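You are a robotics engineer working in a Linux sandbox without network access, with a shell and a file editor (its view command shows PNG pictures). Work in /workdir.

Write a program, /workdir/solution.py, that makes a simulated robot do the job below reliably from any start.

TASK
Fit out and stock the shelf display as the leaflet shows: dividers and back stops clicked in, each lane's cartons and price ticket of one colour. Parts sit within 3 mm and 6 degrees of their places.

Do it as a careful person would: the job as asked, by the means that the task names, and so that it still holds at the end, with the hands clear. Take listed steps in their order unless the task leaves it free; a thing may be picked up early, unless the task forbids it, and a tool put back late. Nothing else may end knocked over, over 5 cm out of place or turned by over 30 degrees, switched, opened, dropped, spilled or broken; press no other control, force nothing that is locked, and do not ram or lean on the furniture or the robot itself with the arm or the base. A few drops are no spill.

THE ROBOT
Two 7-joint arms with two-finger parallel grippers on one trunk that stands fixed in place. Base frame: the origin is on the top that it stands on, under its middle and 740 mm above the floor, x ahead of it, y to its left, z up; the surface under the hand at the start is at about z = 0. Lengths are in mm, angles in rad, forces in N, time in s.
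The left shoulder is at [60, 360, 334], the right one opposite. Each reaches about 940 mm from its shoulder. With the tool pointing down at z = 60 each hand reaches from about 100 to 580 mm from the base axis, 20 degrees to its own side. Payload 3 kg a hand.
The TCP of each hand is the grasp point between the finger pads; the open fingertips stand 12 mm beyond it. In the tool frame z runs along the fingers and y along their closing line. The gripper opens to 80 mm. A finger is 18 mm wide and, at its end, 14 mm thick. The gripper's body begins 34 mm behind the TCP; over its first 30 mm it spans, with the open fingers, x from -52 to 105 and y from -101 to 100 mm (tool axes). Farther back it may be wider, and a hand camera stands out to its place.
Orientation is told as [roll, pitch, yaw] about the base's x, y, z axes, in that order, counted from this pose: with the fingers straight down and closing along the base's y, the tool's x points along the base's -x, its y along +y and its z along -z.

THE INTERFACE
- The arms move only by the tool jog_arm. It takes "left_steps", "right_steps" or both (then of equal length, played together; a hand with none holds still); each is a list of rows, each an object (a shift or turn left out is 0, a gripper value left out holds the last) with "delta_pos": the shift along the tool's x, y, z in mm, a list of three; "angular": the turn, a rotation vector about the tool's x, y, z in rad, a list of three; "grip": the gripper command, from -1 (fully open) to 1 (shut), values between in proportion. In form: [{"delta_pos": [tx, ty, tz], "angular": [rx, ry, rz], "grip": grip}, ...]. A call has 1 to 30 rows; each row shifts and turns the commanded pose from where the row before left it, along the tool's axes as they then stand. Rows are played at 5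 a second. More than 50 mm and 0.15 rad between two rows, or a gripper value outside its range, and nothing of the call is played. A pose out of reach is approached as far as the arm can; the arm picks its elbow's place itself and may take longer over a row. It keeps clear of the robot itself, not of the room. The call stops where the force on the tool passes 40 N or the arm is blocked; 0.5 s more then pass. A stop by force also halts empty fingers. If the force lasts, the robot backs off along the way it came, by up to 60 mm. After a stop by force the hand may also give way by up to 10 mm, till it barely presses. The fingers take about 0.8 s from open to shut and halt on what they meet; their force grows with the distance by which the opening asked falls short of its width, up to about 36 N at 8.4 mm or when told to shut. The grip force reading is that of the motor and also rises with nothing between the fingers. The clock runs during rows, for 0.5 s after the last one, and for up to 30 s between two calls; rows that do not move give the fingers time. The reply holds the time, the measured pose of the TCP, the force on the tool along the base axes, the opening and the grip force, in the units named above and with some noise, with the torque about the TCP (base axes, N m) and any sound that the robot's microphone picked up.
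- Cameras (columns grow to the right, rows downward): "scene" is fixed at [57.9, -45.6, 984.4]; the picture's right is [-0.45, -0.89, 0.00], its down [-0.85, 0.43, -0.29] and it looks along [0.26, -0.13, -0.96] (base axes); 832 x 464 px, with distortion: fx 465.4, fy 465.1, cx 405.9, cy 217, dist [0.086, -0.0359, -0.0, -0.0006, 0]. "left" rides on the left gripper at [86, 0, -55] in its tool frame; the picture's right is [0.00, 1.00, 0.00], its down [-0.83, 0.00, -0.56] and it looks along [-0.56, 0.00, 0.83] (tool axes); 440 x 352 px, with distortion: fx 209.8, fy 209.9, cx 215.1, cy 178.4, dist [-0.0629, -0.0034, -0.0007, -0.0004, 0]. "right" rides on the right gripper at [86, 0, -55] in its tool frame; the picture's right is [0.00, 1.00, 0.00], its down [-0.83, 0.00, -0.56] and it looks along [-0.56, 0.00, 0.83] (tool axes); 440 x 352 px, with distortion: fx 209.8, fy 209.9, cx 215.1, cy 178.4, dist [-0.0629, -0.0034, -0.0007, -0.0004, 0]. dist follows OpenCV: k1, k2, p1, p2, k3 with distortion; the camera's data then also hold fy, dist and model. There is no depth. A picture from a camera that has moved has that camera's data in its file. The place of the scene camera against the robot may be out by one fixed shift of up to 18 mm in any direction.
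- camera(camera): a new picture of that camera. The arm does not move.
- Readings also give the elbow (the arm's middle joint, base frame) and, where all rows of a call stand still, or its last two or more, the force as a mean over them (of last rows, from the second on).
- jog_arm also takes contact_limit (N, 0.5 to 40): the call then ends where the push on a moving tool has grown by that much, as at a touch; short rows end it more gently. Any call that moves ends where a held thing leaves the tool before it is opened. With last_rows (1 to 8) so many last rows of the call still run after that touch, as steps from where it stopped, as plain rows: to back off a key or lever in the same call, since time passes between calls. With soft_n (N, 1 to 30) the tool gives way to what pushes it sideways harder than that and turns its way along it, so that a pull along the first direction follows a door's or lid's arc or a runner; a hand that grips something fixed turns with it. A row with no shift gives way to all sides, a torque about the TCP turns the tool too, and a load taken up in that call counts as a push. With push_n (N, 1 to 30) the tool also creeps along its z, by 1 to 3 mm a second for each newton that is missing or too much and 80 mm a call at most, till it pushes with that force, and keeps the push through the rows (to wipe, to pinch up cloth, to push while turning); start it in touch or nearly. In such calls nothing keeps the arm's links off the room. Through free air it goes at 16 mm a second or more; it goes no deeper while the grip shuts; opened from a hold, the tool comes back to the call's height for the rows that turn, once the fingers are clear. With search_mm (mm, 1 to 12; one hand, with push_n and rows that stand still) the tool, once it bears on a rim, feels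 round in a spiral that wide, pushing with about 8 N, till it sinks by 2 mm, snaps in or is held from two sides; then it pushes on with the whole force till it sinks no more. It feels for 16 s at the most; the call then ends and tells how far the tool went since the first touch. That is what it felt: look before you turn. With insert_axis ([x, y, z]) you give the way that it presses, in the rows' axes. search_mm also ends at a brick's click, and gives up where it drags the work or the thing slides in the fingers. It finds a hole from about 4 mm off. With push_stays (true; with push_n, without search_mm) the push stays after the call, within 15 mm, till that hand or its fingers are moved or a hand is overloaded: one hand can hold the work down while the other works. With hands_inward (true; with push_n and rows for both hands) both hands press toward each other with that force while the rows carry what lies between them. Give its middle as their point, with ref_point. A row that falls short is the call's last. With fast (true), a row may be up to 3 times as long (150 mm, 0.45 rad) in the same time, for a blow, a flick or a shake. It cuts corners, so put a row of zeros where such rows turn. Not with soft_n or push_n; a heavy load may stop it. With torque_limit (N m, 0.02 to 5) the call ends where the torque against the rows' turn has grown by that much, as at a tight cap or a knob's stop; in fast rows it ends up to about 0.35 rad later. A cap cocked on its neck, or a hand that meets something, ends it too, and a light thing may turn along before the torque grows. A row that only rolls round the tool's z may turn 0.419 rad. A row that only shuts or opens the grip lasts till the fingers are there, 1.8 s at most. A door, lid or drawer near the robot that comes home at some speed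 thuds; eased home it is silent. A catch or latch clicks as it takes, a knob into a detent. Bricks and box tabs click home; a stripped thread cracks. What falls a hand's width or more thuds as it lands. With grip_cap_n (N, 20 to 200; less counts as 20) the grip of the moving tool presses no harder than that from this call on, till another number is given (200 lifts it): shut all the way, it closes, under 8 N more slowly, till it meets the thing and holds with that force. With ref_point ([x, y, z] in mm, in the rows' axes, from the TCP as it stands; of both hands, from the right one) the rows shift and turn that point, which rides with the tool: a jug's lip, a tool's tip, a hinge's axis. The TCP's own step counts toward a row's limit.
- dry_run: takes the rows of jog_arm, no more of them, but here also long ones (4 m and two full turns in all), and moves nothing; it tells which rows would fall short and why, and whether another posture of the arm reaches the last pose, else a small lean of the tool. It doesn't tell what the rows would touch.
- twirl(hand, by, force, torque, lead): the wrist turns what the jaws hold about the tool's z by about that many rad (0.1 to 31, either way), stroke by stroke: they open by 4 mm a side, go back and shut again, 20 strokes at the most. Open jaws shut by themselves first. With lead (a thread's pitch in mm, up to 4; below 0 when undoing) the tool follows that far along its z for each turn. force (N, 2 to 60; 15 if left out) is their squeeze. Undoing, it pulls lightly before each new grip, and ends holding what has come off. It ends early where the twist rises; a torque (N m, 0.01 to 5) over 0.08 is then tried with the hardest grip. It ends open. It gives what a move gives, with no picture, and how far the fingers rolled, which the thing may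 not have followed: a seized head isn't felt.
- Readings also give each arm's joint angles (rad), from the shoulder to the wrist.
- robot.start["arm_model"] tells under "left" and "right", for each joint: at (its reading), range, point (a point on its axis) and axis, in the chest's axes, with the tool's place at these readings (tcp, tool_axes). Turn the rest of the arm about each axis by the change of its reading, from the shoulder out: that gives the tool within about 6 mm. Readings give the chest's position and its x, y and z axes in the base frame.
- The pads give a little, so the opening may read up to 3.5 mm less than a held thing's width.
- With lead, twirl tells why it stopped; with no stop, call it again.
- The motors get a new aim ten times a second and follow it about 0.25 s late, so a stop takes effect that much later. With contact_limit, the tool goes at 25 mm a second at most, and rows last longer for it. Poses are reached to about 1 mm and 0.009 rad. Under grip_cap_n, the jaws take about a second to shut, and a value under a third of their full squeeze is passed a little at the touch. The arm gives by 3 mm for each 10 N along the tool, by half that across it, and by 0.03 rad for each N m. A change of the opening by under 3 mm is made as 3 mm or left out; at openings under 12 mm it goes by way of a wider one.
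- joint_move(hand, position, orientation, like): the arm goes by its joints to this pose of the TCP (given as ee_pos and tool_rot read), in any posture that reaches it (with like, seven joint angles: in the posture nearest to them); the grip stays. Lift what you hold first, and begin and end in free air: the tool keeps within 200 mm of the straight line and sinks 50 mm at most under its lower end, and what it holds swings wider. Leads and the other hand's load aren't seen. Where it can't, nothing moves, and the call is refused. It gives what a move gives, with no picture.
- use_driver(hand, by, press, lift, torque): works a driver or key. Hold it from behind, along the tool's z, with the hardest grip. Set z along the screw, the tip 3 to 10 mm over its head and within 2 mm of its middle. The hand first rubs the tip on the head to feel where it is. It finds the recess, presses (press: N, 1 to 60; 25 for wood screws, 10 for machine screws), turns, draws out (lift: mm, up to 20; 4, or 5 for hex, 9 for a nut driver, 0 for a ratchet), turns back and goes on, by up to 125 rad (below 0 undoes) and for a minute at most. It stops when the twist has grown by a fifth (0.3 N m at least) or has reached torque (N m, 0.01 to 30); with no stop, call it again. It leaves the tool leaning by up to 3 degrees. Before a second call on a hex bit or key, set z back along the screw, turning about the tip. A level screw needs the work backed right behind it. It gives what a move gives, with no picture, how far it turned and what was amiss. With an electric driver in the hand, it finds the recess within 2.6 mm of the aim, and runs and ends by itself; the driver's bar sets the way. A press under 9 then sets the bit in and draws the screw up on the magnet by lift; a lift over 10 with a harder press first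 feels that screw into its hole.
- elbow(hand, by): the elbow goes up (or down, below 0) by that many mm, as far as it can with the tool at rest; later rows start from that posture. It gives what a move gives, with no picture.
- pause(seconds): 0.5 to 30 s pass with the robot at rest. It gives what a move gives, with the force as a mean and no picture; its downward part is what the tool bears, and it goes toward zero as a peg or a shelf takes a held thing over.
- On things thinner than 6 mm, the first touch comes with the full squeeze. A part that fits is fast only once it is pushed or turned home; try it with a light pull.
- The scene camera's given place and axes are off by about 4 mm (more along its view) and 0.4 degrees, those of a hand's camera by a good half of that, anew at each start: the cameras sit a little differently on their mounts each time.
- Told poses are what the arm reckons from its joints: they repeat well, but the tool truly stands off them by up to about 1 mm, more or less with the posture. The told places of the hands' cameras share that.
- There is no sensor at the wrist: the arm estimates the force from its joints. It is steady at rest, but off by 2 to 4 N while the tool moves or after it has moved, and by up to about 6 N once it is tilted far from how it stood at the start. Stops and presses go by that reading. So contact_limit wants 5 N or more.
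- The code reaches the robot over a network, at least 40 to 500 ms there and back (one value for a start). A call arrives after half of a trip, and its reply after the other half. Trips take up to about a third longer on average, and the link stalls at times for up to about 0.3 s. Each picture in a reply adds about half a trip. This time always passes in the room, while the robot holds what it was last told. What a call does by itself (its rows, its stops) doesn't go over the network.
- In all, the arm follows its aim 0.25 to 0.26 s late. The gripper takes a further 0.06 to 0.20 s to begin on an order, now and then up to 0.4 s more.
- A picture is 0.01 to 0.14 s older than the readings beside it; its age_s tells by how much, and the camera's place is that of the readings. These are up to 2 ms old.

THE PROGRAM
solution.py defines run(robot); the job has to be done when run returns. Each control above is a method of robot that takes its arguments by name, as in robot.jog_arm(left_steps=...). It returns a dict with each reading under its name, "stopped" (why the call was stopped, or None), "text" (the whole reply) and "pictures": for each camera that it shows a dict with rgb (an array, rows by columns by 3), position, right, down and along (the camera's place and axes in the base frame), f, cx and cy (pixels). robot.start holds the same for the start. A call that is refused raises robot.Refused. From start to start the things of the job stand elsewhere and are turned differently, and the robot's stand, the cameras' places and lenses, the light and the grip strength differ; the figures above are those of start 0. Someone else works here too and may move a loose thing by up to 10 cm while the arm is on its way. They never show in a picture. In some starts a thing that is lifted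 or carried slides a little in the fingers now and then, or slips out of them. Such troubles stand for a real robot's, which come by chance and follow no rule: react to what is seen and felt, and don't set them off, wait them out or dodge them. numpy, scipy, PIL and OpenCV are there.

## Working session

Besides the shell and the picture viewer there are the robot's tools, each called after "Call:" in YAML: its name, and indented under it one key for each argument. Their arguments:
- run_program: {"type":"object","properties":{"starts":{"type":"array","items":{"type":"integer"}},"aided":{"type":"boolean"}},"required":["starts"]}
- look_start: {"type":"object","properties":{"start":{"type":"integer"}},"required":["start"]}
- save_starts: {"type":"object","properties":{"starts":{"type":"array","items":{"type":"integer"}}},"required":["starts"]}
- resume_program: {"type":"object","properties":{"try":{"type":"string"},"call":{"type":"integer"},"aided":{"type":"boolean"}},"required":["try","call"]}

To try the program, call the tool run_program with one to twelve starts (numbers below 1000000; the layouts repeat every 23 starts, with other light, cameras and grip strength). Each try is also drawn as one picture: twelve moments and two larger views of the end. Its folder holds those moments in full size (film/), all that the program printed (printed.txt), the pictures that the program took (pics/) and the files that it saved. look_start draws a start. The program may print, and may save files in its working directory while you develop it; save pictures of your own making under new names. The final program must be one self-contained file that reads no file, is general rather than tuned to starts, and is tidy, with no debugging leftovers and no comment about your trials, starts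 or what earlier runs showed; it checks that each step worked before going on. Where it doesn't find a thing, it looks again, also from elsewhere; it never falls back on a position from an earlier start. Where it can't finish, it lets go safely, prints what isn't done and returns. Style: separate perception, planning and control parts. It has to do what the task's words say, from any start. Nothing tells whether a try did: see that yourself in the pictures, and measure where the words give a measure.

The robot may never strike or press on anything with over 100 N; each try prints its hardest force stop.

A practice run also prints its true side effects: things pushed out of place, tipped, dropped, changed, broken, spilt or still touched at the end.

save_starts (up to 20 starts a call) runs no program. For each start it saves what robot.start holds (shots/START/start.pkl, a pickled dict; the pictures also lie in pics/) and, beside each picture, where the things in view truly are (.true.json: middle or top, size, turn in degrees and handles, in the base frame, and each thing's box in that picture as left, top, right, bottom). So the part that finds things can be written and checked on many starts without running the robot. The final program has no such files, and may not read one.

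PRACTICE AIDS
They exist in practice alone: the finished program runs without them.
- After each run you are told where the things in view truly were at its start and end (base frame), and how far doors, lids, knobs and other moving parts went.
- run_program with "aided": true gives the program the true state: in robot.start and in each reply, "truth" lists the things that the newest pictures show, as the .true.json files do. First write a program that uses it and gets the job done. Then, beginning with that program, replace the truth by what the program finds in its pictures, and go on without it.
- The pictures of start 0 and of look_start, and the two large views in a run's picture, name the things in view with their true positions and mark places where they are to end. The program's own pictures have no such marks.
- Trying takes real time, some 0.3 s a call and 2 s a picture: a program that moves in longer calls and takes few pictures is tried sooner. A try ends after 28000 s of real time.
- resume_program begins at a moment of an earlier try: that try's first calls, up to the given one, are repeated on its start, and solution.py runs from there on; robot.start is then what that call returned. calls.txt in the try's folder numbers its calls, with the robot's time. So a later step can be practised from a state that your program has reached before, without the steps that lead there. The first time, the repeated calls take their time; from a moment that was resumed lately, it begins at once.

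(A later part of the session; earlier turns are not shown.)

```bash
cd /workdir; cat > /tmp/d.py <<'EOF'
exec(open('/workdir/dev/load.py').read())
JOINT_HIGH[5]=3.124
o=pickle.load(open('runs/016_start0/dry.pkl','rb'))
st=start(0)
rows={}
for h,a,b,yaw,t in o:
    if h!='right': continue
    ok='another posture' in t or 'every row' in t
    T=pose((60+a,-360,b),rot_z(np.radians(yaw))@TOOL_DOWN)
    sp=Space(h,Boxes.spanning((BENCH_FRONT,1500,-2500,2500,-100,0)),np.array(st['left_joint angles']))
    q=postures(h,T,144,0.02)
    def best(q): return sp.clearance(q,True).max() if len(q) else -99
    q1=q[(np.abs(q[:,2])<1.5)&(limit_margin(q)>.06)&(q[:,5]<2.4)]
    rows.setdefault((a,b),[]).append('%s%3.0f/%3.0f'%('Y' if ok else '.',best(q),best(q1)))
for k,v in rows.items(): print(k,' '.join(v))
EOF
OMP_NUM_THREADS=1 python3 /tmp/d.py
```

```text
(110, 30) .-99/-99 .-99/-99 .-99/-99 .-99/-99 .-99/-99 .-99/-99 .-99/-99 .-99/-99
(110, 70) .-99/-99 .-99/-99 .-99/-99 .-99/-99 .-99/-99 .-99/-99 .-99/-99 .-99/-99
(110, 130) .-99/-99 .-99/-99 .-99/-99 .-99/-99 .-99/-99 .-99/-99 .-99/-99 .-99/-99
(130, 30) .-48/-99 .-10/-99 .-46/-99 .-10/-99 . 22/-99 .-10/-99 .-46/-99 .-10/-99
(130, 70) .-35/-99 .-36/-99 .-38/-99 .-99/-99 .-35/-99 .-36/-99 .-38/-99 .-99/-99
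(130, 130) .-99/-99 .-99/-99 .-99/-99 .-99/-99 .-99/-99 .-99/-99 .-99/-99 .-99/-99
(150, 30) .-28/-28 .  7/  7 .-26/-26 .  7/  7 . 42/ 42 .  7/  7 .-26/-26 .  7/  7
(150, 70) .-18/-18 . 13/  9 .-18/-18 . 13/ 11 . 15/ 10 . 13/ 10 .-18/-18 . 13/ 11
(150, 130) .-14/-99 Y 12/-99 .-14/-99 Y 10/-99 Y 13/-99 Y 12/-99 .-14/-99 Y 10/-99
(170, 30) . -8/ -8 Y 26/ 26 . -6/ -6 Y 26/ 26 Y 62/ 62 . 26/ 26 . -6/ -6 . 26/ 26
(170, 70) .  0/  0 Y 30/ 30 .  0/  0 Y 30/ 30 Y 45/ 42 . 30/ 30 .  0/  0 Y 30/ 30
(170, 130) .  5/ -3 Y 20/ 16 Y  5/  5 Y 21/ 18 Y 22/ 17 Y 20/ 16 Y  5/  5 Y 21/ 18
(190, 30) . 12/ 12 Y 44/ 44 . 14/ 14 Y 44/ 44 Y 82/ 82 Y 44/ 44 . 14/ 14 Y 44/ 44
(190, 70) . 19/ 19 Y 48/ 48 . 19/ 19 Y 48/ 48 Y 69/ 66 Y 48/ 48 . 19/ 19 Y 48/ 48
(190, 130) Y 24/ 16 Y 28/ 25 Y 15/ 12 Y 27/ 24 Y 29/ 25 Y 28/ 25 Y 15/ 12 Y 27/ 24
(220, 30) Y 42/ 42 Y 71/ 71 Y 44/ 44 Y 71/ 71 Y112/112 Y 71/ 71 Y 44/ 44 Y 71/ 71
(220, 70) Y 47/ 47 Y 76/ 76 Y 48/ 48 Y 76/ 76 Y100/ 98 Y 76/ 76 Y 48/ 48 Y 76/ 76
(220, 130) Y 40/ 39 Y 40/ 39 Y 19/ 18 Y 40/ 39 Y 40/ 39 Y 40/ 39 Y 19/ 18 Y 40/ 39
```

```bash
cd /workdir; cat > /tmp/d.py <<'EOF'
exec(open('/workdir/dev/load.py').read())
for n in range(23):
    T={}
    for f in glob.glob(f'shots/{n}/pics/*.true.json'):
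        d=json.load(open(f)); d=d if isinstance(d,list) else d.get('things',d)
        for t in d: T[(t['name'],tuple(np.round(t.get('centre',t.get('middle')))))]=t
    def r(c): return np.hypot(c[0]-60,c[1]+360)
    b=[(k[1],t) for k,t in T.items() if k[0]=='display base']
    s=f'{n:2d} '
    if b:
        c,t=b[0]; B=flat_pose(c[0],c[1],np.radians(t.get('yaw',0)))
        s+='base %4d %4d yaw %4d r %3d '%(c[0],c[1],t.get('yaw',0),r(c))+' tick '+' '.join('%3d'%r(apply(B,(x,-88,0))) for x in(-66,0,66))+' head %3d'%r(apply(B,(0,86,0)))
    for nm in('price ticket','front fence'):
        s+=' | '+nm[6:]+' '+' '.join('%3d@%d'%(r(k[1]),np.degrees(wrap(np.radians(t['yaw'])+np.pi/2-np.arctan2(k[1][1]+360,k[1][0]-60)))) for k,t in sorted(T.items(),key=lambda e:r(e[0][1])) if k[0]==nm and r(k[1])<230)
    s+=' | c '+' '.join('%3d'%r(k[1]) for k in T if 'carton' in k[0] and r(k[1])<240)
    print(s)
EOF
OMP_NUM_THREADS=1 python3 /tmp/d.py
```

```text
 0 base  256 -172 yaw -176 r 271  tick 379 334 298 head 226 | ticket 158@-12 160@15 194@37 | fence 205@-9 207@11 | c 
 1 base  350 -154 yaw  178 r 355  tick 462 415 373 head 311 | ticket 134@-14 137@17 176@41 | fence 182@-10 184@13 214@32 | c 
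 2 base  305 -140 yaw  -90 r 329  tick 326 270 219 head 397 | ticket 148@7 158@-20 174@32 | fence 196@5 203@-15 216@25 | c 134
 3 base  328  -41 yaw  -19 r 416  tick 312 335 370 head 497 | ticket 124@13 128@-20 170@-45 | fence 171@10 174@-15 207@-35 | c 
 4 base  357 -345 yaw   13 r 297  tick 266 324 385 head 294 | ticket 183@49 | fence 218@39 | c 
 5 base  219 -160 yaw   87 r 255  tick 275 314 361 head 217 | ticket 124@-1 143@29 191@49 | fence 172@-1 185@22 225@40 | c 
 6 base  305 -140 yaw  -90 r 329  tick 326 270 219 head 397 | ticket 164@-12 164@13 196@35 | fence 211@-9 211@10 | c 
 7 base  305 -140 yaw  -90 r 329  tick 326 270 219 head 397 | ticket 144@-9 151@19 190@41 | fence 192@-7 197@14 229@33 | c 213
 8 base  305 -240 yaw  -90 r 272  tick 243 197 166 head 352 | ticket 131@42 190@59 | fence 170@31 219@48 | c 158
 9 base  305 -340 yaw  -90 r 245  tick 179 158 163 head 331 | ticket 187@87 | fence 195@73 | c 
10 base  335 -244 yaw    4 r 298  tick 216 282 348 head 336 | ticket 162@23 203@43 | fence 207@17 | c 154
11 base  305 -140 yaw  -90 r 329  tick 326 270 219 head 397 | ticket 171@11 173@-13 200@32 | fence 219@8 220@-10 | c 
12 base  368  -45 yaw   78 r 440  tick 445 493 544 head 401 | ticket 155@6 165@-20 204@-40 | fence 203@4 211@-15 | c 121
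13 base  246 -144 yaw  168 r 285  tick 394 364 345 head 213 | ticket 146@-3 160@24 203@43 | fence 195@-2 205@18 | c 
14 base  248  -21 yaw   10 r 387  tick 277 324 376 head 457 | ticket 157@2 172@-23 214@-42 | fence 205@1 216@-18 | c 
15 base  305 -340 yaw  -90 r 245  tick 179 158 163 head 331 | ticket 207@61 | fence  | c 
16 base  209  -35 yaw  163 r 357  tick 456 444 442 head 272 | ticket 124@2 142@-29 190@-49 | fence 171@1 185@-22 224@-39 | c 229
17 base  295 -324 yaw  -12 r 237  tick 156 222 288 head 279 | ticket 173@37 226@53 | fence 214@29 | c 
18 base  242  -75 yaw   90 r 338  tick 347 392 442 head 300 | ticket 137@7 146@-22 188@-44 | fence 185@5 192@-17 225@-35 | c 
19 base  305 -140 yaw  -90 r 329  tick 326 270 219 head 397 | ticket 158@-12 160@15 194@37 | fence 205@-9 207@11 | c 148 179
20 base  284 -405 yaw  179 r 228  tick 294 229 165 head 258 | ticket  | fence  | c 
21 base  349 -158 yaw  -93 r 352  tick 340 288 242 head 423 | ticket 158@-12 160@15 194@37 | fence 205@-9 207@11 | c 
22 base  305  -40 yaw  -90 r 403  tick 416 356 298 head 460 | ticket 108@0 131@-34 184@-53 | fence 156@0 173@-25 216@-43 | c 
```

```bash
cd /workdir; cat > dev/embed.py <<'EOF'
# python dev/embed.py FILE.pkl  -> prints code that defines SAVED
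import sys,base64,zlib
print("\nimport pickle as _p,base64 as _b,zlib as _z\nSAVED=_p.loads(_z.decompress(_b.b64decode(%r)))"%base64.b64encode(zlib.compress(open(sys.argv[1],'rb').read())).decode())
EOF
cat > dev/p17.py <<'EOF'

def P(T): return np.array([*T[:3,3],np.degrees(yaw_of(T)),np.degrees(np.arccos(min(T[2,2],1)))]).round(1)
def D(T): return np.array([*T[:3,3],*np.degrees(rotvec_of(T[:3,:3]))]).round(1)
def run(robot):
    rig=Rig(robot); place=Workplace(); arms=Arms(rig,place)
    K={k.name:k for k in (DIVIDER,STOP,FENCE,CARTON,TICKET,HEADER)}
    place.__dict__.update(SAVED); place.parts=[Part(K[k],c,T) for k,c,T in SAVED['parts']]
    views=[rig.view(h,robot.start['pictures'][h]) for h in HANDS]
    rig.mount=calibrate(views,{v.hand:rough_mount(v,rig.told_mount[v.hand]) for v in views},[])
    for h in HANDS: arms.rise(h,TALLEST+50)
    def say(tag,h): print(' ',tag,rig.reply['t'],'z %.1f'%rig.tool(h)[2,3],rig.force(h),'gap',rig.opening(h),rig.reply[h+'_gripper_force'],rig.reply['stopped'],[l for l in rig.reply['text'].split('\n') if 'sound' in l.lower() or 'click' in l.lower()])
    done=[]
    for seat in [STEPS[0][0],STEPS[1][0],STEPS[2][0],STEPS[3][0],STEPS[5][0],STEPS[6][0]]:
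        routes=[]
        for p in [p for p in place.parts if p.kind is seat.kind and p.colour==seat.colour(place.lanes) and p not in done]:
            src=Station(place,p,p.pose,True)
            routes+=[(src,Station(place,p,place.base@seat.pose@like,False),.3*k) for k,like in enumerate(p.kind.likenesses)]
        c=best_carry(routes)
        if c is None: print('no plan',seat.kind.name); continue
        part=c.source.part; h=c.take.hand; g=c.take.grasp; TAG[0]=part.name
        print(part.name,h,round(c.cost,1),D(g.tool),c.take.joints[0])
        arms.park(other_hand(h)); rig.set_fingers(h,c.take.opening,grip_cap_n=20 if part.kind in(CARTON,TICKET) else 200)
        arms.go(arms.space(h,True),c.take.joints[0])
        vs=[rig.look(h)]
        f=fit(part.edges,part.kind.boxes,part.pose,vs,(4,4,.05),others=place.things([part])); print('  top',D(inverse(part.pose)@f.pose),round(f.match,2),f.seen)
        up=part.kind.size[2]-(g.tool[2,3]-12)+12
        rig.jog(h,*c.take.tools[1:-1],shifted(f.pose@g.tool,up*Z),step=10)
        vs.append(rig.look(h))
        f=fit(part.edges,part.kind.boxes,f.pose,vs,(3,3,.05),others=place.things([part])); print('  hov',D(inverse(part.pose)@f.pose),round(f.match,2),f.seen)
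        part.pose=f.pose
        rig.jog(h,part.pose@g.tool,step=5,contact_limit=8); say('down',h)
        rig.set_fingers(h,0); say('shut',h)
        hold=inverse(rig.tool(h))@part.pose; rig.look(h)
        rig.jog(h,shifted(rig.aim[h],14*Z),step=3,contact_limit=30); say('lift',h)
        rig.jog(h,*c.take.tools[-2::-1],step=10); say('up',h)
        rig.look(h)
        b=part.kind.boxes.at(hold); load=np.column_stack([b.corners().reshape(-1,3),np.full(8*len(b),8)])
        arms.go(arms.space(h,True,[part],load),c.leave.joints[0])
        vs=[rig.look(h)]
        seatpose=inverse(place.base)@c.target.where
        def others(): return place.things([part])[len(RACK.boxes())+len(TRAY.boxes())+len(BASE_BOXES):]+part.kind.boxes.at(rig.tool(h)@hold)
        f=fit(BASE_EDGES,BASE_BOXES,place.base,vs,(3,3,.02),others=others()); print('  base top',D(inverse(place.base)@f.pose),round(f.match,2),f.seen)
        rim={DIVIDER:10,STOP:6,FENCE:10,CARTON:10,TICKET:7,HEADER:21}[part.kind]
        rig.jog(h,*c.leave.tools[1:-1],shifted(f.pose@seatpose@inverse(hold),(rim+8)*Z),step=8)
        vs=[rig.look(h)]
        f2=fit(BASE_EDGES,BASE_BOXES,f.pose,vs,(2,2,.02),others=others()); print('  base hov',D(inverse(place.base)@f2.pose),round(f2.match,2),f2.seen)
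        goal=f2.pose@seatpose@inverse(hold); print('  goal z %.1f'%goal[2,3])
        rig.jog(h,shifted(goal,(rim+4)*Z),step=3); say('over',h)
        rig.jog(h,shifted(goal,-4*Z),step=2,contact_limit=6); say('touch',h)
        if part.kind is not CARTON:
            rig.jog(h,shifted(goal,-12*Z),step=1,contact_limit=28 if part.kind.clicks else 8); say('push',h)
            if part.kind is DIVIDER: print(rig.reply['text'][-500:])
        rig.look(h)
        rig.set_fingers(h,c.leave.opening); say('open',h)
        rig.jog(h,*c.leave.tools[-2::-1],step=10); rig.look(h)
        part.pose=f2.pose@seatpose; done.append(part)
        for t in rig.reply.get('truth') or []:
            if np.linalg.norm(np.array(t['centre'])-part.middle())<15 or 'base' in t['name']: print('  truth',t['name'],t['centre'],t['yaw'],t.get('tilt'),part.middle())
    h='left'; TAG[0]='push'
    arms.park('right'); rig.set_fingers(h,0)
    T=place.base@pose((0,-98-20,0)); T=pose((*T[:2,3],200),rot_z(yaw_of(place.base)+np.pi)@TOOL_DOWN)
    T=shifted(T,place.base[:3,0]*66)
    sp=arms.space(h,True); q,cost=sp.rated_postures([T,shifted(T,-100*Z),shifted(T,-185*Z)],True)
    arms.go(sp,q[0]); rig.jog(h,shifted(T,-150*Z)); rig.jog(h,shifted(T,-186*Z),step=3,contact_limit=8); say('beside',h)
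    rig.jog(h,shifted(rig.aim[h],place.base[:3,1]*18),step=2,contact_limit=20); say('pushed',h); print(rig.tool(h)[:3,3],T[:3,3])
    rig.jog(h,shifted(rig.aim[h],-place.base[:3,1]*8),T); rig.look(h)
EOF
(cat src/*.py; python3 dev/embed.py dev/lay/0.pkl; cat dev/p17.py dev/hook.py) > solution.py
```

```text
(no output)
```

Call:
run_program:
  starts: [0]
  aided: true

```text
start 0: the program ran to its end; ended at 201 s after 127 calls; force stops 0; side effects: none; picture: runs/017_start0/film.png
truly, at the start (base frame, mm): display base middle [256.0, -172.0, 14.0], turned -176.0 degrees; front fence middle [263.0, -327.0, 27.0], turned -90.0 degrees; price ticket middle [215.0, -402.0, 23.0], turned -90.0 degrees; descaler carton middle [422.0, -501.0, 40.0], turned 96.0 degrees; descaler carton middle [535.0, -321.0, 40.0], turned -102.0 degrees; front fence middle [263.0, -402.0, 27.0], turned -90.0 degrees; price ticket middle [215.0, -477.0, 23.0], turned -90.0 degrees; drain cleaner carton middle [428.0, -224.0, 40.0], turned 7.0 degrees; drain cleaner carton middle [201.0, -559.0, 40.0], turned -70.0 degrees; front fence middle [263.0, -477.0, 27.0], turned -90.0 degrees; price ticket middle [215.0, -327.0, 23.0], turned -90.0 degrees; cistern block carton middle [454.0, -392.0, 40.0], turned -86.0 degrees; cistern block carton middle [468.0, -310.0, 40.0], turned -168.0 degrees; display header middle [448.0, 77.0, 71.0], turned -104.0 degrees; lane divider middle [314.0, 180.0, 33.0], turned -104.0 degrees; lane divider middle [303.0, 136.0, 33.0], turned -104.0 degrees
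truly, at the end (base frame, mm): display base middle [256.0, -172.0, 14.0], turned -176.0 degrees; price ticket middle [215.0, -402.0, 23.0], turned -90.0 degrees; descaler carton middle [422.0, -501.0, 40.0], turned 96.0 degrees; front fence middle [263.0, -402.0, 27.0], turned -90.0 degrees; price ticket middle [215.0, -477.0, 23.0], turned -90.0 degrees; drain cleaner carton middle [252.0, -130.0, 47.0], turned -176.0 degrees; drain cleaner carton middle [201.0, -559.0, 40.0], turned -70.0 degrees; front fence middle [263.0, -477.0, 27.0], turned -90.0 degrees; price ticket middle [215.0, -327.0, 23.0], turned -90.0 degrees; cistern block carton middle [454.0, -392.0, 40.0], turned -86.0 degrees; display header middle [261.0, -256.0, 70.0], turned -176.0 degrees; lane divider middle [314.0, 180.0, 33.0], turned -104.0 degrees; lane divider middle [303.0, 136.0, 33.0], turned -104.0 degrees; lane divider middle [292.0, 91.0, 33.0], turned -104.0 degrees; lane divider middle [354.0, -168.0, 37.0], turned -176.0 degrees; back stop middle [257.0, -187.0, 24.0], turned -176.0 degrees
.2]
  top [ 1.4  0.9 -0.   0.   0.  -0.6] 0.59 146
  hov [ 1.5  1.1  0.   0.   0.  -0.5] 0.57 292
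  down 137.3 z 73.4 [-0.3 -1.3  1.8] gap 48.4 0.2 None []
  shut 138.8 z 73.7 [-0.2 -1.4  1.7] gap 33.3 17.7 None []
  lift 140.7 z 87.0 [-1.1  0.1 -1.2] gap 33.3 17.7 None []
  up 144.5 z 245.7 [ 0.3 -1.1 -2.4] gap 33.3 17.8 None []
  base top [-0.6  1.1 -0.   0.   0.  -0.1] 0.68 980
  base hov [ 0.1  0.1 -0.   0.   0.   0. ] 0.61 712
  goal z 78.7
  over 156.6 z 91.7 [-3.4  0.6 -0.1] gap 33.3 17.8 None []
  touch 157.8 z 90.8 [-4.   0.8 -0.5] gap 33.3 17.6 stopped in row 3 (left hand): the force on the tool changed by as much as was asked; the commanded pose now lies on the row's line, as far along as the tool got []
  open 159.1 z 90.7 [-3.7  0.9  0.6] gap 42.4 0.4 None []
  truth display base [256.0, -172.0, 14.0] -176.0 0 [ 255.4 -170.5   45. ]
no plan ticket
header left 1.0 [  0.   0. 115.   0. 180.   0.] [ 0.3 -0.2  0.3  2.4  0.1  0.9 -1.2]
  top [ 0.4  0.6  0.   0.   0.  -0. ] 0.86 82
  hov [ 0.4  0.3  0.   0.   0.  -0.1] 0.81 161
  down 172.2 z 122.7 [ 0.6 -1.3  0.8] gap 18.5 0.1 None []
  shut 173.5 z 122.5 [ 0.5 -1.   0.8] gap 3.9 35.7 None []
  lift 175.3 z 136.1 [ 0.1 -1.1 -1.8] gap 3.9 36.3 None []
  up 179.2 z 287.3 [ 0.5 -1.7 -1.1] gap 3.9 35.9 None []
  base top [-0.4  1.   0.   0.   0.   0.1] 0.6 817
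  base hov [-0.   0.5  0.   0.   0.  -0. ] 0.54 604
  goal z 119.5
  over 191.2 z 144.0 [-1.4 -0.7 -0.6] gap 3.9 36.4 None []
  touch 192.8 z 141.4 [-2.3 -0.3  0.2] gap 3.9 36.6 stopped in row 5 (left hand): the force on the tool changed by as much as was asked; the commanded pose now lies on the row's line, as far along as the tool got []
  push 194.6 z 141.4 [-2.  -0.7  0.4] gap 3.9 36.2 stopped in row 6 (left hand): the force on the tool changed by as much as was asked; the commanded pose now lies on the row's line, as far along as the tool got []
  open 195.8 z 141.3 [-2.1 -1.3 -0.1] gap 12.0 0.1 None []
  truth display base [256.0, -172.0, 14.0] -176.0 0 [ 261.4 -258.6   67.5]
  truth display header [261.0, -256.0, 70.0] -176.0 2 [ 261.4 -258.6   67.5]
Traceback (most recent call last):
  File "solution.py", line 1685, in run
    try: _run(rec)
         ~~~~^^^^^
  File "solution.py", line 1656, in run
    arms.go(sp,q[0]); rig.jog(h,shifted(T,-150*Z)); rig.jog(h,shifted(T,-186*Z),step=3,contact_limit=8); say('beside',h)
               ~^^^
IndexError: index 0 is out of bounds for axis 0 with size 0

real 201 cpu 5 sim 201 calls 127 pics 42
```

```bash
cd /workdir; head -n 52 runs/017_start0/printed.txt | cut -c1-170
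```

```text
divider left 1.1 [   0.     9.    43.   127.3 -127.3    0. ] [ 0.9 -0.3  0.1  2.7  0.   0.7  0.7]
  top [-0.6 -0.6  0.   0.   0.   0. ] 0.97 100
  hov [-0.8  0.3  0.   0.   0.   0.1] 0.93 220
  down 16.4 z 51.2 [ 0.9 -1.6 -0.2] gap 21.3 0.1 None []
  shut 17.5 z 51.2 [ 1.1 -1.  -0.2] gap 7.0 36.0 None []
  lift 19.4 z 65.7 [ 0.8 -1.5 -2.2] gap 7.0 35.6 None []
  up 23.2 z 215.9 [-0.4 -0.3 -2.7] gap 7.0 35.5 None []
  base top [-0.9  0.2  0.   0.   0.   0.1] 0.74 848
  base hov [-0.5  1.2  0.   0.   0.  -0.6] 0.55 610
  goal z 48.2
  over 32.7 z 62.8 [ 1.3 -0.5 -1.5] gap 7.0 36.2 None []
  touch 34.0 z 60.0 [ 0.4 -0.9 -0.5] gap 7.0 36.0 stopped in row 3 (left hand): the force on the tool changed by as much as was asked; the commanded pose now lies on the 
  push 38.1 z 55.8 [ 1.5 -1.1 -0.6] gap 7.0 35.8 stopped in row 18 (left hand): the force on the tool changed by as much as was asked; the commanded pose now lies on the 
e: [0.1, 0.53, 0.22]
right_finger_gap: 80.1
right_gripper_force: 0.1
right_joint angles: [0.0, -0.901, 0.002, 2.002, -0.003, 1.201, 0.003]
right_elbow: [-135.9, -359.9, 595.1]
left joints allow a turn about the tool's z of: [3.84, -2.967]
chest position: [-0.0, -0.0, 333.9]
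chest axes: [[1.0, 0.0, 0.0], [0.0, 1.0, 0.0], [0.0, 0.0, 1.0]]
stopped in row 18 (left hand): the force on the tool changed by as much as was asked; the commanded pose now lies on the row's line, as far along as the tool got
  open 39.4 z 55.6 [ 0.  -0.8 -0.9] gap 14.8 0.0 None []
  truth display base [256.0, -172.0, 14.0] -176.0 0 [ 355.  -167.8   30. ]
back stop left 1.1 [  0. -14.  52.   0. 180.   0.] [ 0.6  0.9  0.9  1.3 -0.7  1.2 -0. ]
  top [ 0.1  0.8  0.   0.   0.  -0.1] 0.45 211
  hov [ 0.3  0.7  0.   0.   0.  -0.2] 0.42 419
  down 53.9 z 59.0 [-1.6 -1.2  1.8] gap 17.9 0.1 None []
  shut 54.9 z 59.2 [-1.1 -1.   1.8] gap 3.9 36.6 None []
  lift 56.8 z 73.6 [-1.2 -0.7 -1.5] gap 3.9 36.1 None []
  up 60.6 z 224.0 [ 0.1 -1.1 -2.6] gap 3.9 35.7 None []
  base top [-0.2  0.7  0.   0.   0.   0. ] 0.71 1090
  base hov [ 0.3 -0.4  0.   0.   0.   0. ] 0.54 588
  goal z 56.2
  over 71.1 z 66.5 [ 0.4 -1.3 -1.4] gap 3.9 35.5 None []
  touch 72.5 z 64.3 [ 0.  -0.5 -0.8] gap 3.9 36.1 stopped in row 4 (left hand): the force on the tool changed by as much as was asked; the commanded pose now lies on the 
  push 75.9 z 63.5 [-1.3  0.  -0.9] gap 3.9 35.6 stopped in row 14 (left hand): the force on the tool changed by as much as was asked; the commanded pose now lies on the 
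  open 77.2 z 63.0 [-1.1 -0.6 -1.3] gap 12.0 0.1 None []
  truth display base [256.0, -172.0, 14.0] -176.0 0 [ 257.6 -206.9   34. ]
fence left 2.4 [  0.   0.  33.   0. 180.   0.] [ 0.7  0.8  0.9  1.4 -0.7  1.2  0. ]
  top [0.4 1.1 0.  0.  0.  0.1] 0.71 69
  hov [0.2 1.1 0.  0.  0.  0.3] 0.77 123
  down 95.8 z 41.6 [ 0.8 -1.3  0.7] gap 16.9 0.1 None []
  shut 96.8 z 41.4 [ 0.4 -1.2  0.8] gap 2.3 36.4 None []
  lift 98.7 z 56.1 [-0.9 -1.1 -0.9] gap 2.3 35.9 None []
  up 102.5 z 206.8 [ 0.9 -0.6 -2.7] gap 2.3 36.5 None []
  base top [-0.2  1.2  0.   0.   0.  -0.2] 0.69 926
  base hov [ 0.2  0.4  0.   0.   0.  -0.8] 0.38 576
  goal z 38.4
  over 114.7 z 52.9 [0.6 1.6 0.1] gap 2.3 36.0 None []
  touch 116.0 z 50.1 [ 0.3  1.7 -0.1] gap 2.3 36.2 stopped in row 3 (left hand): the force on the tool changed by as much as was asked; the commanded pose now lies on the
  push 117.7 z 47.8 [-0.3  4.7 -1.2] gap 2.3 36.1 stopped in row 6 (left hand): the force on the tool changed by as much as was asked; the commanded pose now lies on the 
```

View /workdir/runs/017_start0/film.png

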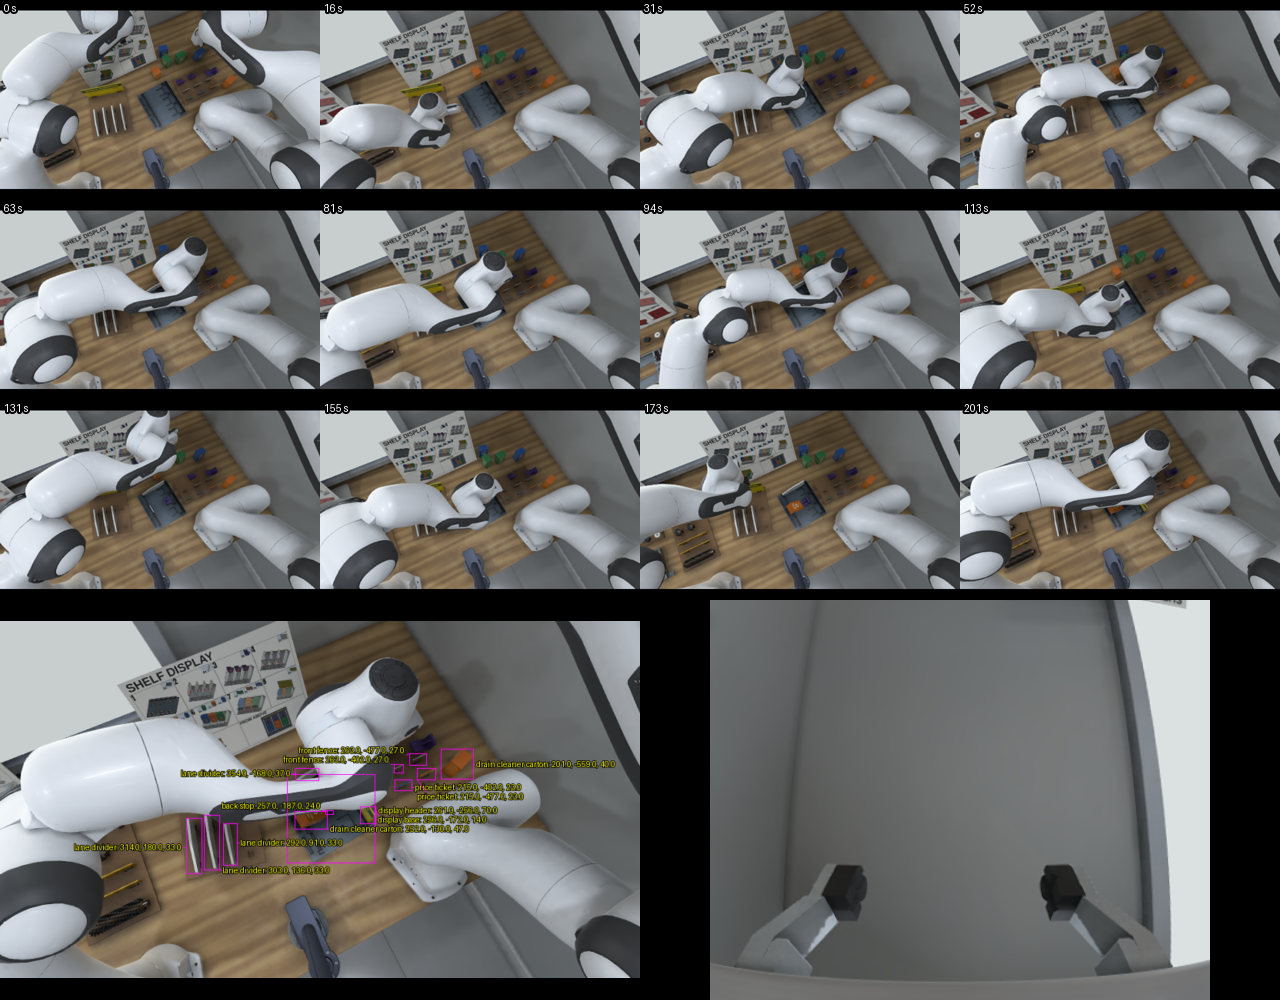

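```bash
cd /workdir; cat > /tmp/d.py <<'EOF'
exec(open('/workdir/dev/load.py').read())
g,V=viewsof(17,ncal=2)
for i,v in enumerate(V): print(i,v.tag,v.call,v.tool[:3,3].round(0),end=' | ')
idx=[7,8,9,15,16,17]
save([draw(V[i],sc=1.5,text=i) for i in idx],3)
EOF
OMP_NUM_THREADS=1 python3 /tmp/d.py
```

```text
0  0 [ 611. -107.  249.] | 1  0 [ 345. -437.  343.] | 2 divider 7 [290.  43. 215.] | 3 divider 9 [290.  43.  82.] | 4 divider 12 [291.  43.  51.] | 5 divider 15 [291.  43. 216.] | 6 divider 18 [ 355. -175.  215.] | 7 divider 20 [ 355. -175.   67.] | 8 divider 24 [ 355. -177.   56.] | 9 divider 27 [ 354. -176.  216.] | 10 back stop 31 [ 312. -328.  224.] | 11 back stop 33 [ 313. -327.   89.] | 12 back stop 36 [ 313. -328.   59.] | 13 back stop 39 [ 313. -327.  224.] | 14 back stop 42 [ 257. -193.  224.] | 15 back stop 44 [ 257. -195.   70.] | 16 back stop 48 [ 256. -195.   64.] | 17 back stop 51 [ 258. -196.  223.] | 18 fence 57 [ 263. -327.  205.] | 19 fence 59 [ 264. -327.   70.] | 20 fence 62 [ 264. -327.   42.] | 21 fence 65 [ 262. -327.  207.] | 22 fence 69 [ 251. -108.  204.] | 23 fence 71 [ 251. -111.   57.] | 24 fence 75 [ 252. -109.   48.] | 25 fence 78 [ 251. -109.  206.] | 26 orange carton 82 [ 428. -225.  246.] | 27 orange carton 84 [ 429. -223.  103.] | 28 orange carton 87 [ 429. -223.   74.] | 29 orange carton 90 [ 428. -225.  246.] | 30 orange carton 93 [ 256. -171.  246.] | 31 orange carton 95 [ 255. -172.   96.] | 32 orange carton 98 [ 255. -172.   91.] | 33 orange carton 101 [ 255. -170.  247.] | 34 header 104 [449.  77. 287.] | 35 header 106 [448.  76. 157.] | 36 header 109 [449.  76. 123.] | 37 header 112 [448.  77. 287.] | 38 header 117 [ 261. -259.  287.] | 39 header 119 [ 263. -259.  149.] | 40 header 123 [ 262. -259.  142.] | 41 header 126 [ 261.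 -258.  287.] | 
```

View /tmp/v.png

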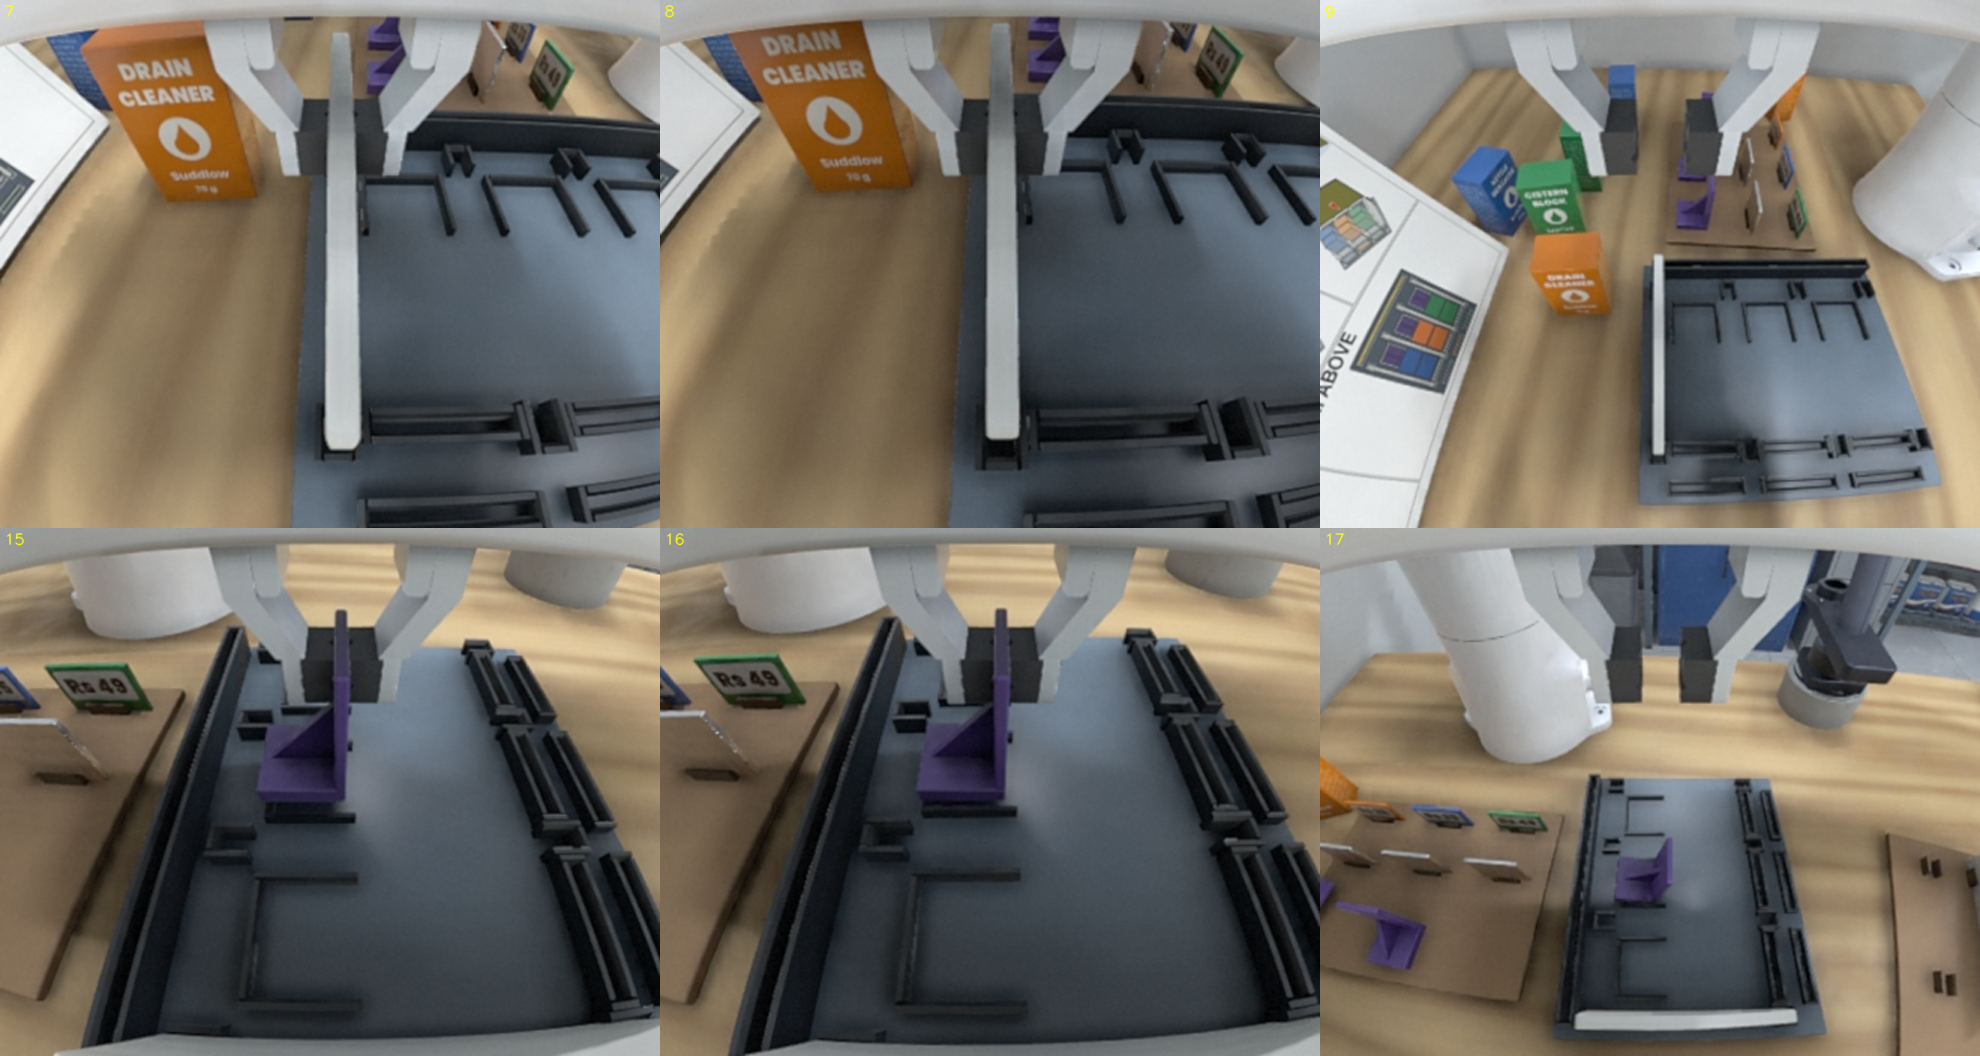

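```bash
cd /workdir; cat > /tmp/d.py <<'EOF'
exec(open('/workdir/dev/load.py').read())
g,V=viewsof(17,ncal=2); W=layout(0)
L=[v for v in V if v.hand=='left']
m0=g.mount['left']
print('rough',D(inverse(g.told_mount['left'])@m0))
top=[V[i] for i in (0,2,5,6,9,10,13,14,17,18,21,22,25,26,29,34,37,38)]
marks=[(BASE_EDGES[::2],W.base)]+[(p.edges,p.pose) for p in W.parts if p.kind is CARTON and p.pose[1,3]<-300]+[(HEADER.edges['yellow'],W.parts[4].pose)]
for k in range(2): g.mount=calibrate(top,g.mount,marks,Boxes())
for v in V: v.mount_at(g.mount[v.hand])
print('full',D(inverse(g.told_mount['left'])@g.mount['left']))
B=fit(BASE_EDGES,BASE_BOXES,W.base,top,(2,2,.02,2),LEVEL_MOVES); print('base',P(B.pose),B.match)
for i,kind,col,hold,seat in ((7,DIVIDER,'white',None,STEPS[0][0]),(15,STOP,'purple',None,STEPS[1][0]),(23,FENCE,'white',None,STEPS[2][0]),(39,HEADER,'yellow',None,STEPS[6][0])):
    g0=V[i-3]; 
    src=min([p for p in W.parts if p.kind is kind],key=lambda p:np.linalg.norm(p.pose[:2,3]-g0.tool[:2,3]))
    f=fit(src.edges,kind.boxes,src.pose,[V[i-5],V[i-4]],(3,3,.05),others=W.things([src]))
    hold=inverse(g0.tool)@f.pose
    print(kind.name,'hold',D(hold))
    for j in (i-3,i-2,i-1,i,i+1):
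        v=V[j]; h=fit(src.edges,kind.boxes,v.tool@hold,[v],(3,3,.05,3,.05,.05),ALL_MOVES)
        s='  %d inhand %s %.2f'%(j,D(inverse(v.tool@hold)@h.pose),h.match)
        if j>=i:
            b=fit(BASE_EDGES,BASE_BOXES,B.pose,[v],(2,2,.02),others=kind.boxes.at(h.pose))
            s+=' base %s %.2f rel %s'%(D(inverse(B.pose)@b.pose)[[0,1,5]],b.match,D(inverse(b.pose@seat.pose)@v.tool@hold))
        print(s)
EOF
OMP_NUM_THREADS=1 python3 /tmp/d.py
```

```text
rough [ 1.86  2.1  -1.63 -0.03  0.19  0.18]
full [ 2.01  2.26 -1.5   0.03  0.08  0.1 ]
base [ 256.1 -172.6    0.9 -176.1    0. ] 0.6340739332064943
divider hold [   9.63    0.64   43.36  127.22 -127.24    0.01]
  4 inhand [ 0.55  0.41  0.68  0.09 -0.49 -0.15] 0.88
  5 inhand [ 0.59  0.3   0.4  -0.25 -0.62 -0.09] 0.73
  6 inhand [ 0.77  0.21  0.82 -0.52 -0.72 -0.18] 0.71
  7 inhand [ 0.82  0.15  1.08 -0.53 -0.75 -0.24] 0.87 base [-0.08  0.49 -0.67] 0.59 rel [ 0.19 -2.02 17.77 -0.01 -0.04  0.62]
  8 inhand [ 0.96  2.32  0.56  1.33 -0.88 -0.3 ] 0.86 base [-0.03 -0.06 -0.8 ] 0.57 rel [-0.33  0.45  6.55  0.66  0.18  0.48]
back stop hold [   0.26   13.08   51.42   -0.86 -179.78    0.01]
  12 inhand [-0.31  1.54  0.86  0.17 -0.43  0.18] 0.50
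  13 inhand [0.41 1.56 0.78 0.24 0.43 0.31] 0.44
  14 inhand [-0.89  1.55  1.75  0.24 -0.09 -0.12] 0.48
  15 inhand [-0.55  1.47  0.62  0.21  0.17 -0.19] 0.47 base [ 0.43  0.02 -0.15] 0.62 rel [ 0.1   0.89 12.65  0.32 -0.07  0.64]
  16 inhand [-0.12  1.41  1.16  0.2  -0.16 -0.55] 0.51 base [ 0.52  0.26 -0.14] 0.59 rel [0.85 0.64 6.38 0.64 0.16 0.09]
fence hold [ -0.25  -0.66  33.69   0.05 179.99   0.49]
  20 inhand [-0.09  0.57  0.36 -0.37 -0.25 -0.06] 0.82
  21 inhand [ 0.16  0.79 -0.01 -0.11 -0.07  0.16] 0.74
  22 inhand [ 0.68  0.7   0.1  -0.22 -0.34  0.03] 0.60
  23 inhand [ 0.45  0.43 -0.08 -0.64 -0.09  0.01] 0.57 base [ 0.42  0.62 -0.62] 0.48 rel [ 0.85  1.35 16.96  0.19  0.28  0.56]
  24 inhand [-0.36  0.44  0.33 -0.65  0.06  0.13] 0.87 base [ 1.16 -0.1   0.06] 0.45 rel [-1.62 -0.37  8.26 -0.3   0.28 -0.55]
header hold [   0.41   -0.53  114.58   -0.04 -179.74   -0.36]
  36 inhand [ 0.56 -0.01 -0.57 -0.14 -0.51 -0.16] 0.89
  37 inhand [ 0.69 -0.01 -0.67 -0.17 -0.63 -0.09] 0.82
  38 inhand [ 0.7  -0.02  0.25 -0.17 -0.65 -0.09] 0.85
  39 inhand [ 0.21 -0.02  0.27 -0.19 -0.19 -0.09] 0.81 base [ 0.32 -0.13  0.03] 0.50 rel [-1.23  1.74 28.22  0.44  0.11  0.  ]
  40 inhand [ 0.28 -0.02  0.1  -0.21 -0.26 -0.06] 0.81 base [ 0.38 -0.06  0.04] 0.51 rel [-0.68  1.97 21.21  0.42  0.12  0.01]
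```

```bash
cd /workdir; sed -i 's/^PLATE = 5.0 /PLATE = 6.0 /' src/d_models.py; cat > /tmp/e.py <<'EOF'
exec(open('/workdir/dev/load.py').read())
g,V=viewsof(17,ncal=2); W=layout(0)
top=[V[i] for i in (0,2,5,6,9,10,13,14,17,18,21,22,25,26,29,34,37,38)]
marks=[(BASE_EDGES[::2],W.base)]+[(p.edges,p.pose) for p in W.parts if p.kind is CARTON and p.pose[1,3]<-300]+[(HEADER.edges['yellow'],W.parts[4].pose)]
for k in range(2): g.mount=calibrate(top,g.mount,marks,Boxes())
for v in V: v.mount_at(g.mount[v.hand])
B=fit(BASE_EDGES,BASE_BOXES,W.base,top,(2,2,.02,2),LEVEL_MOVES); print('base',P(B.pose),B.match, D(inverse(g.told_mount['left'])@g.mount['left']))
EOF
cat /tmp/e.py > /tmp/d.py; cat >> /tmp/d.py <<'EOF'
ims=[]
for i,crop in ((15,(0,220,40,250)),(7,(0,260,30,130))):
    v=V[i]; b=fit(BASE_EDGES,BASE_BOXES,B.pose,[v],(2,2,.02)); print(D(inverse(B.pose)@b.pose),b.match)
    ims.append(draw(v,[Traces(v,BASE_EDGES.at(B.pose),BASE_BOXES.at(B.pose))],sc=4,crop=crop,gain=3))
save(ims,1)
EOF
OMP_NUM_THREADS=1 python3 /tmp/d.py
```

```text
base [ 256.2 -172.6    0.2 -176.1    0. ] 0.6323868456095421 [ 1.99  2.22 -1.56  0.01  0.08  0.08]
[ 0.34 -0.06  0.    0.    0.   -0.14] 0.5752291467746727
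[-0.08  0.03  0.    0.    0.   -0.66] 0.5689045020895698
```

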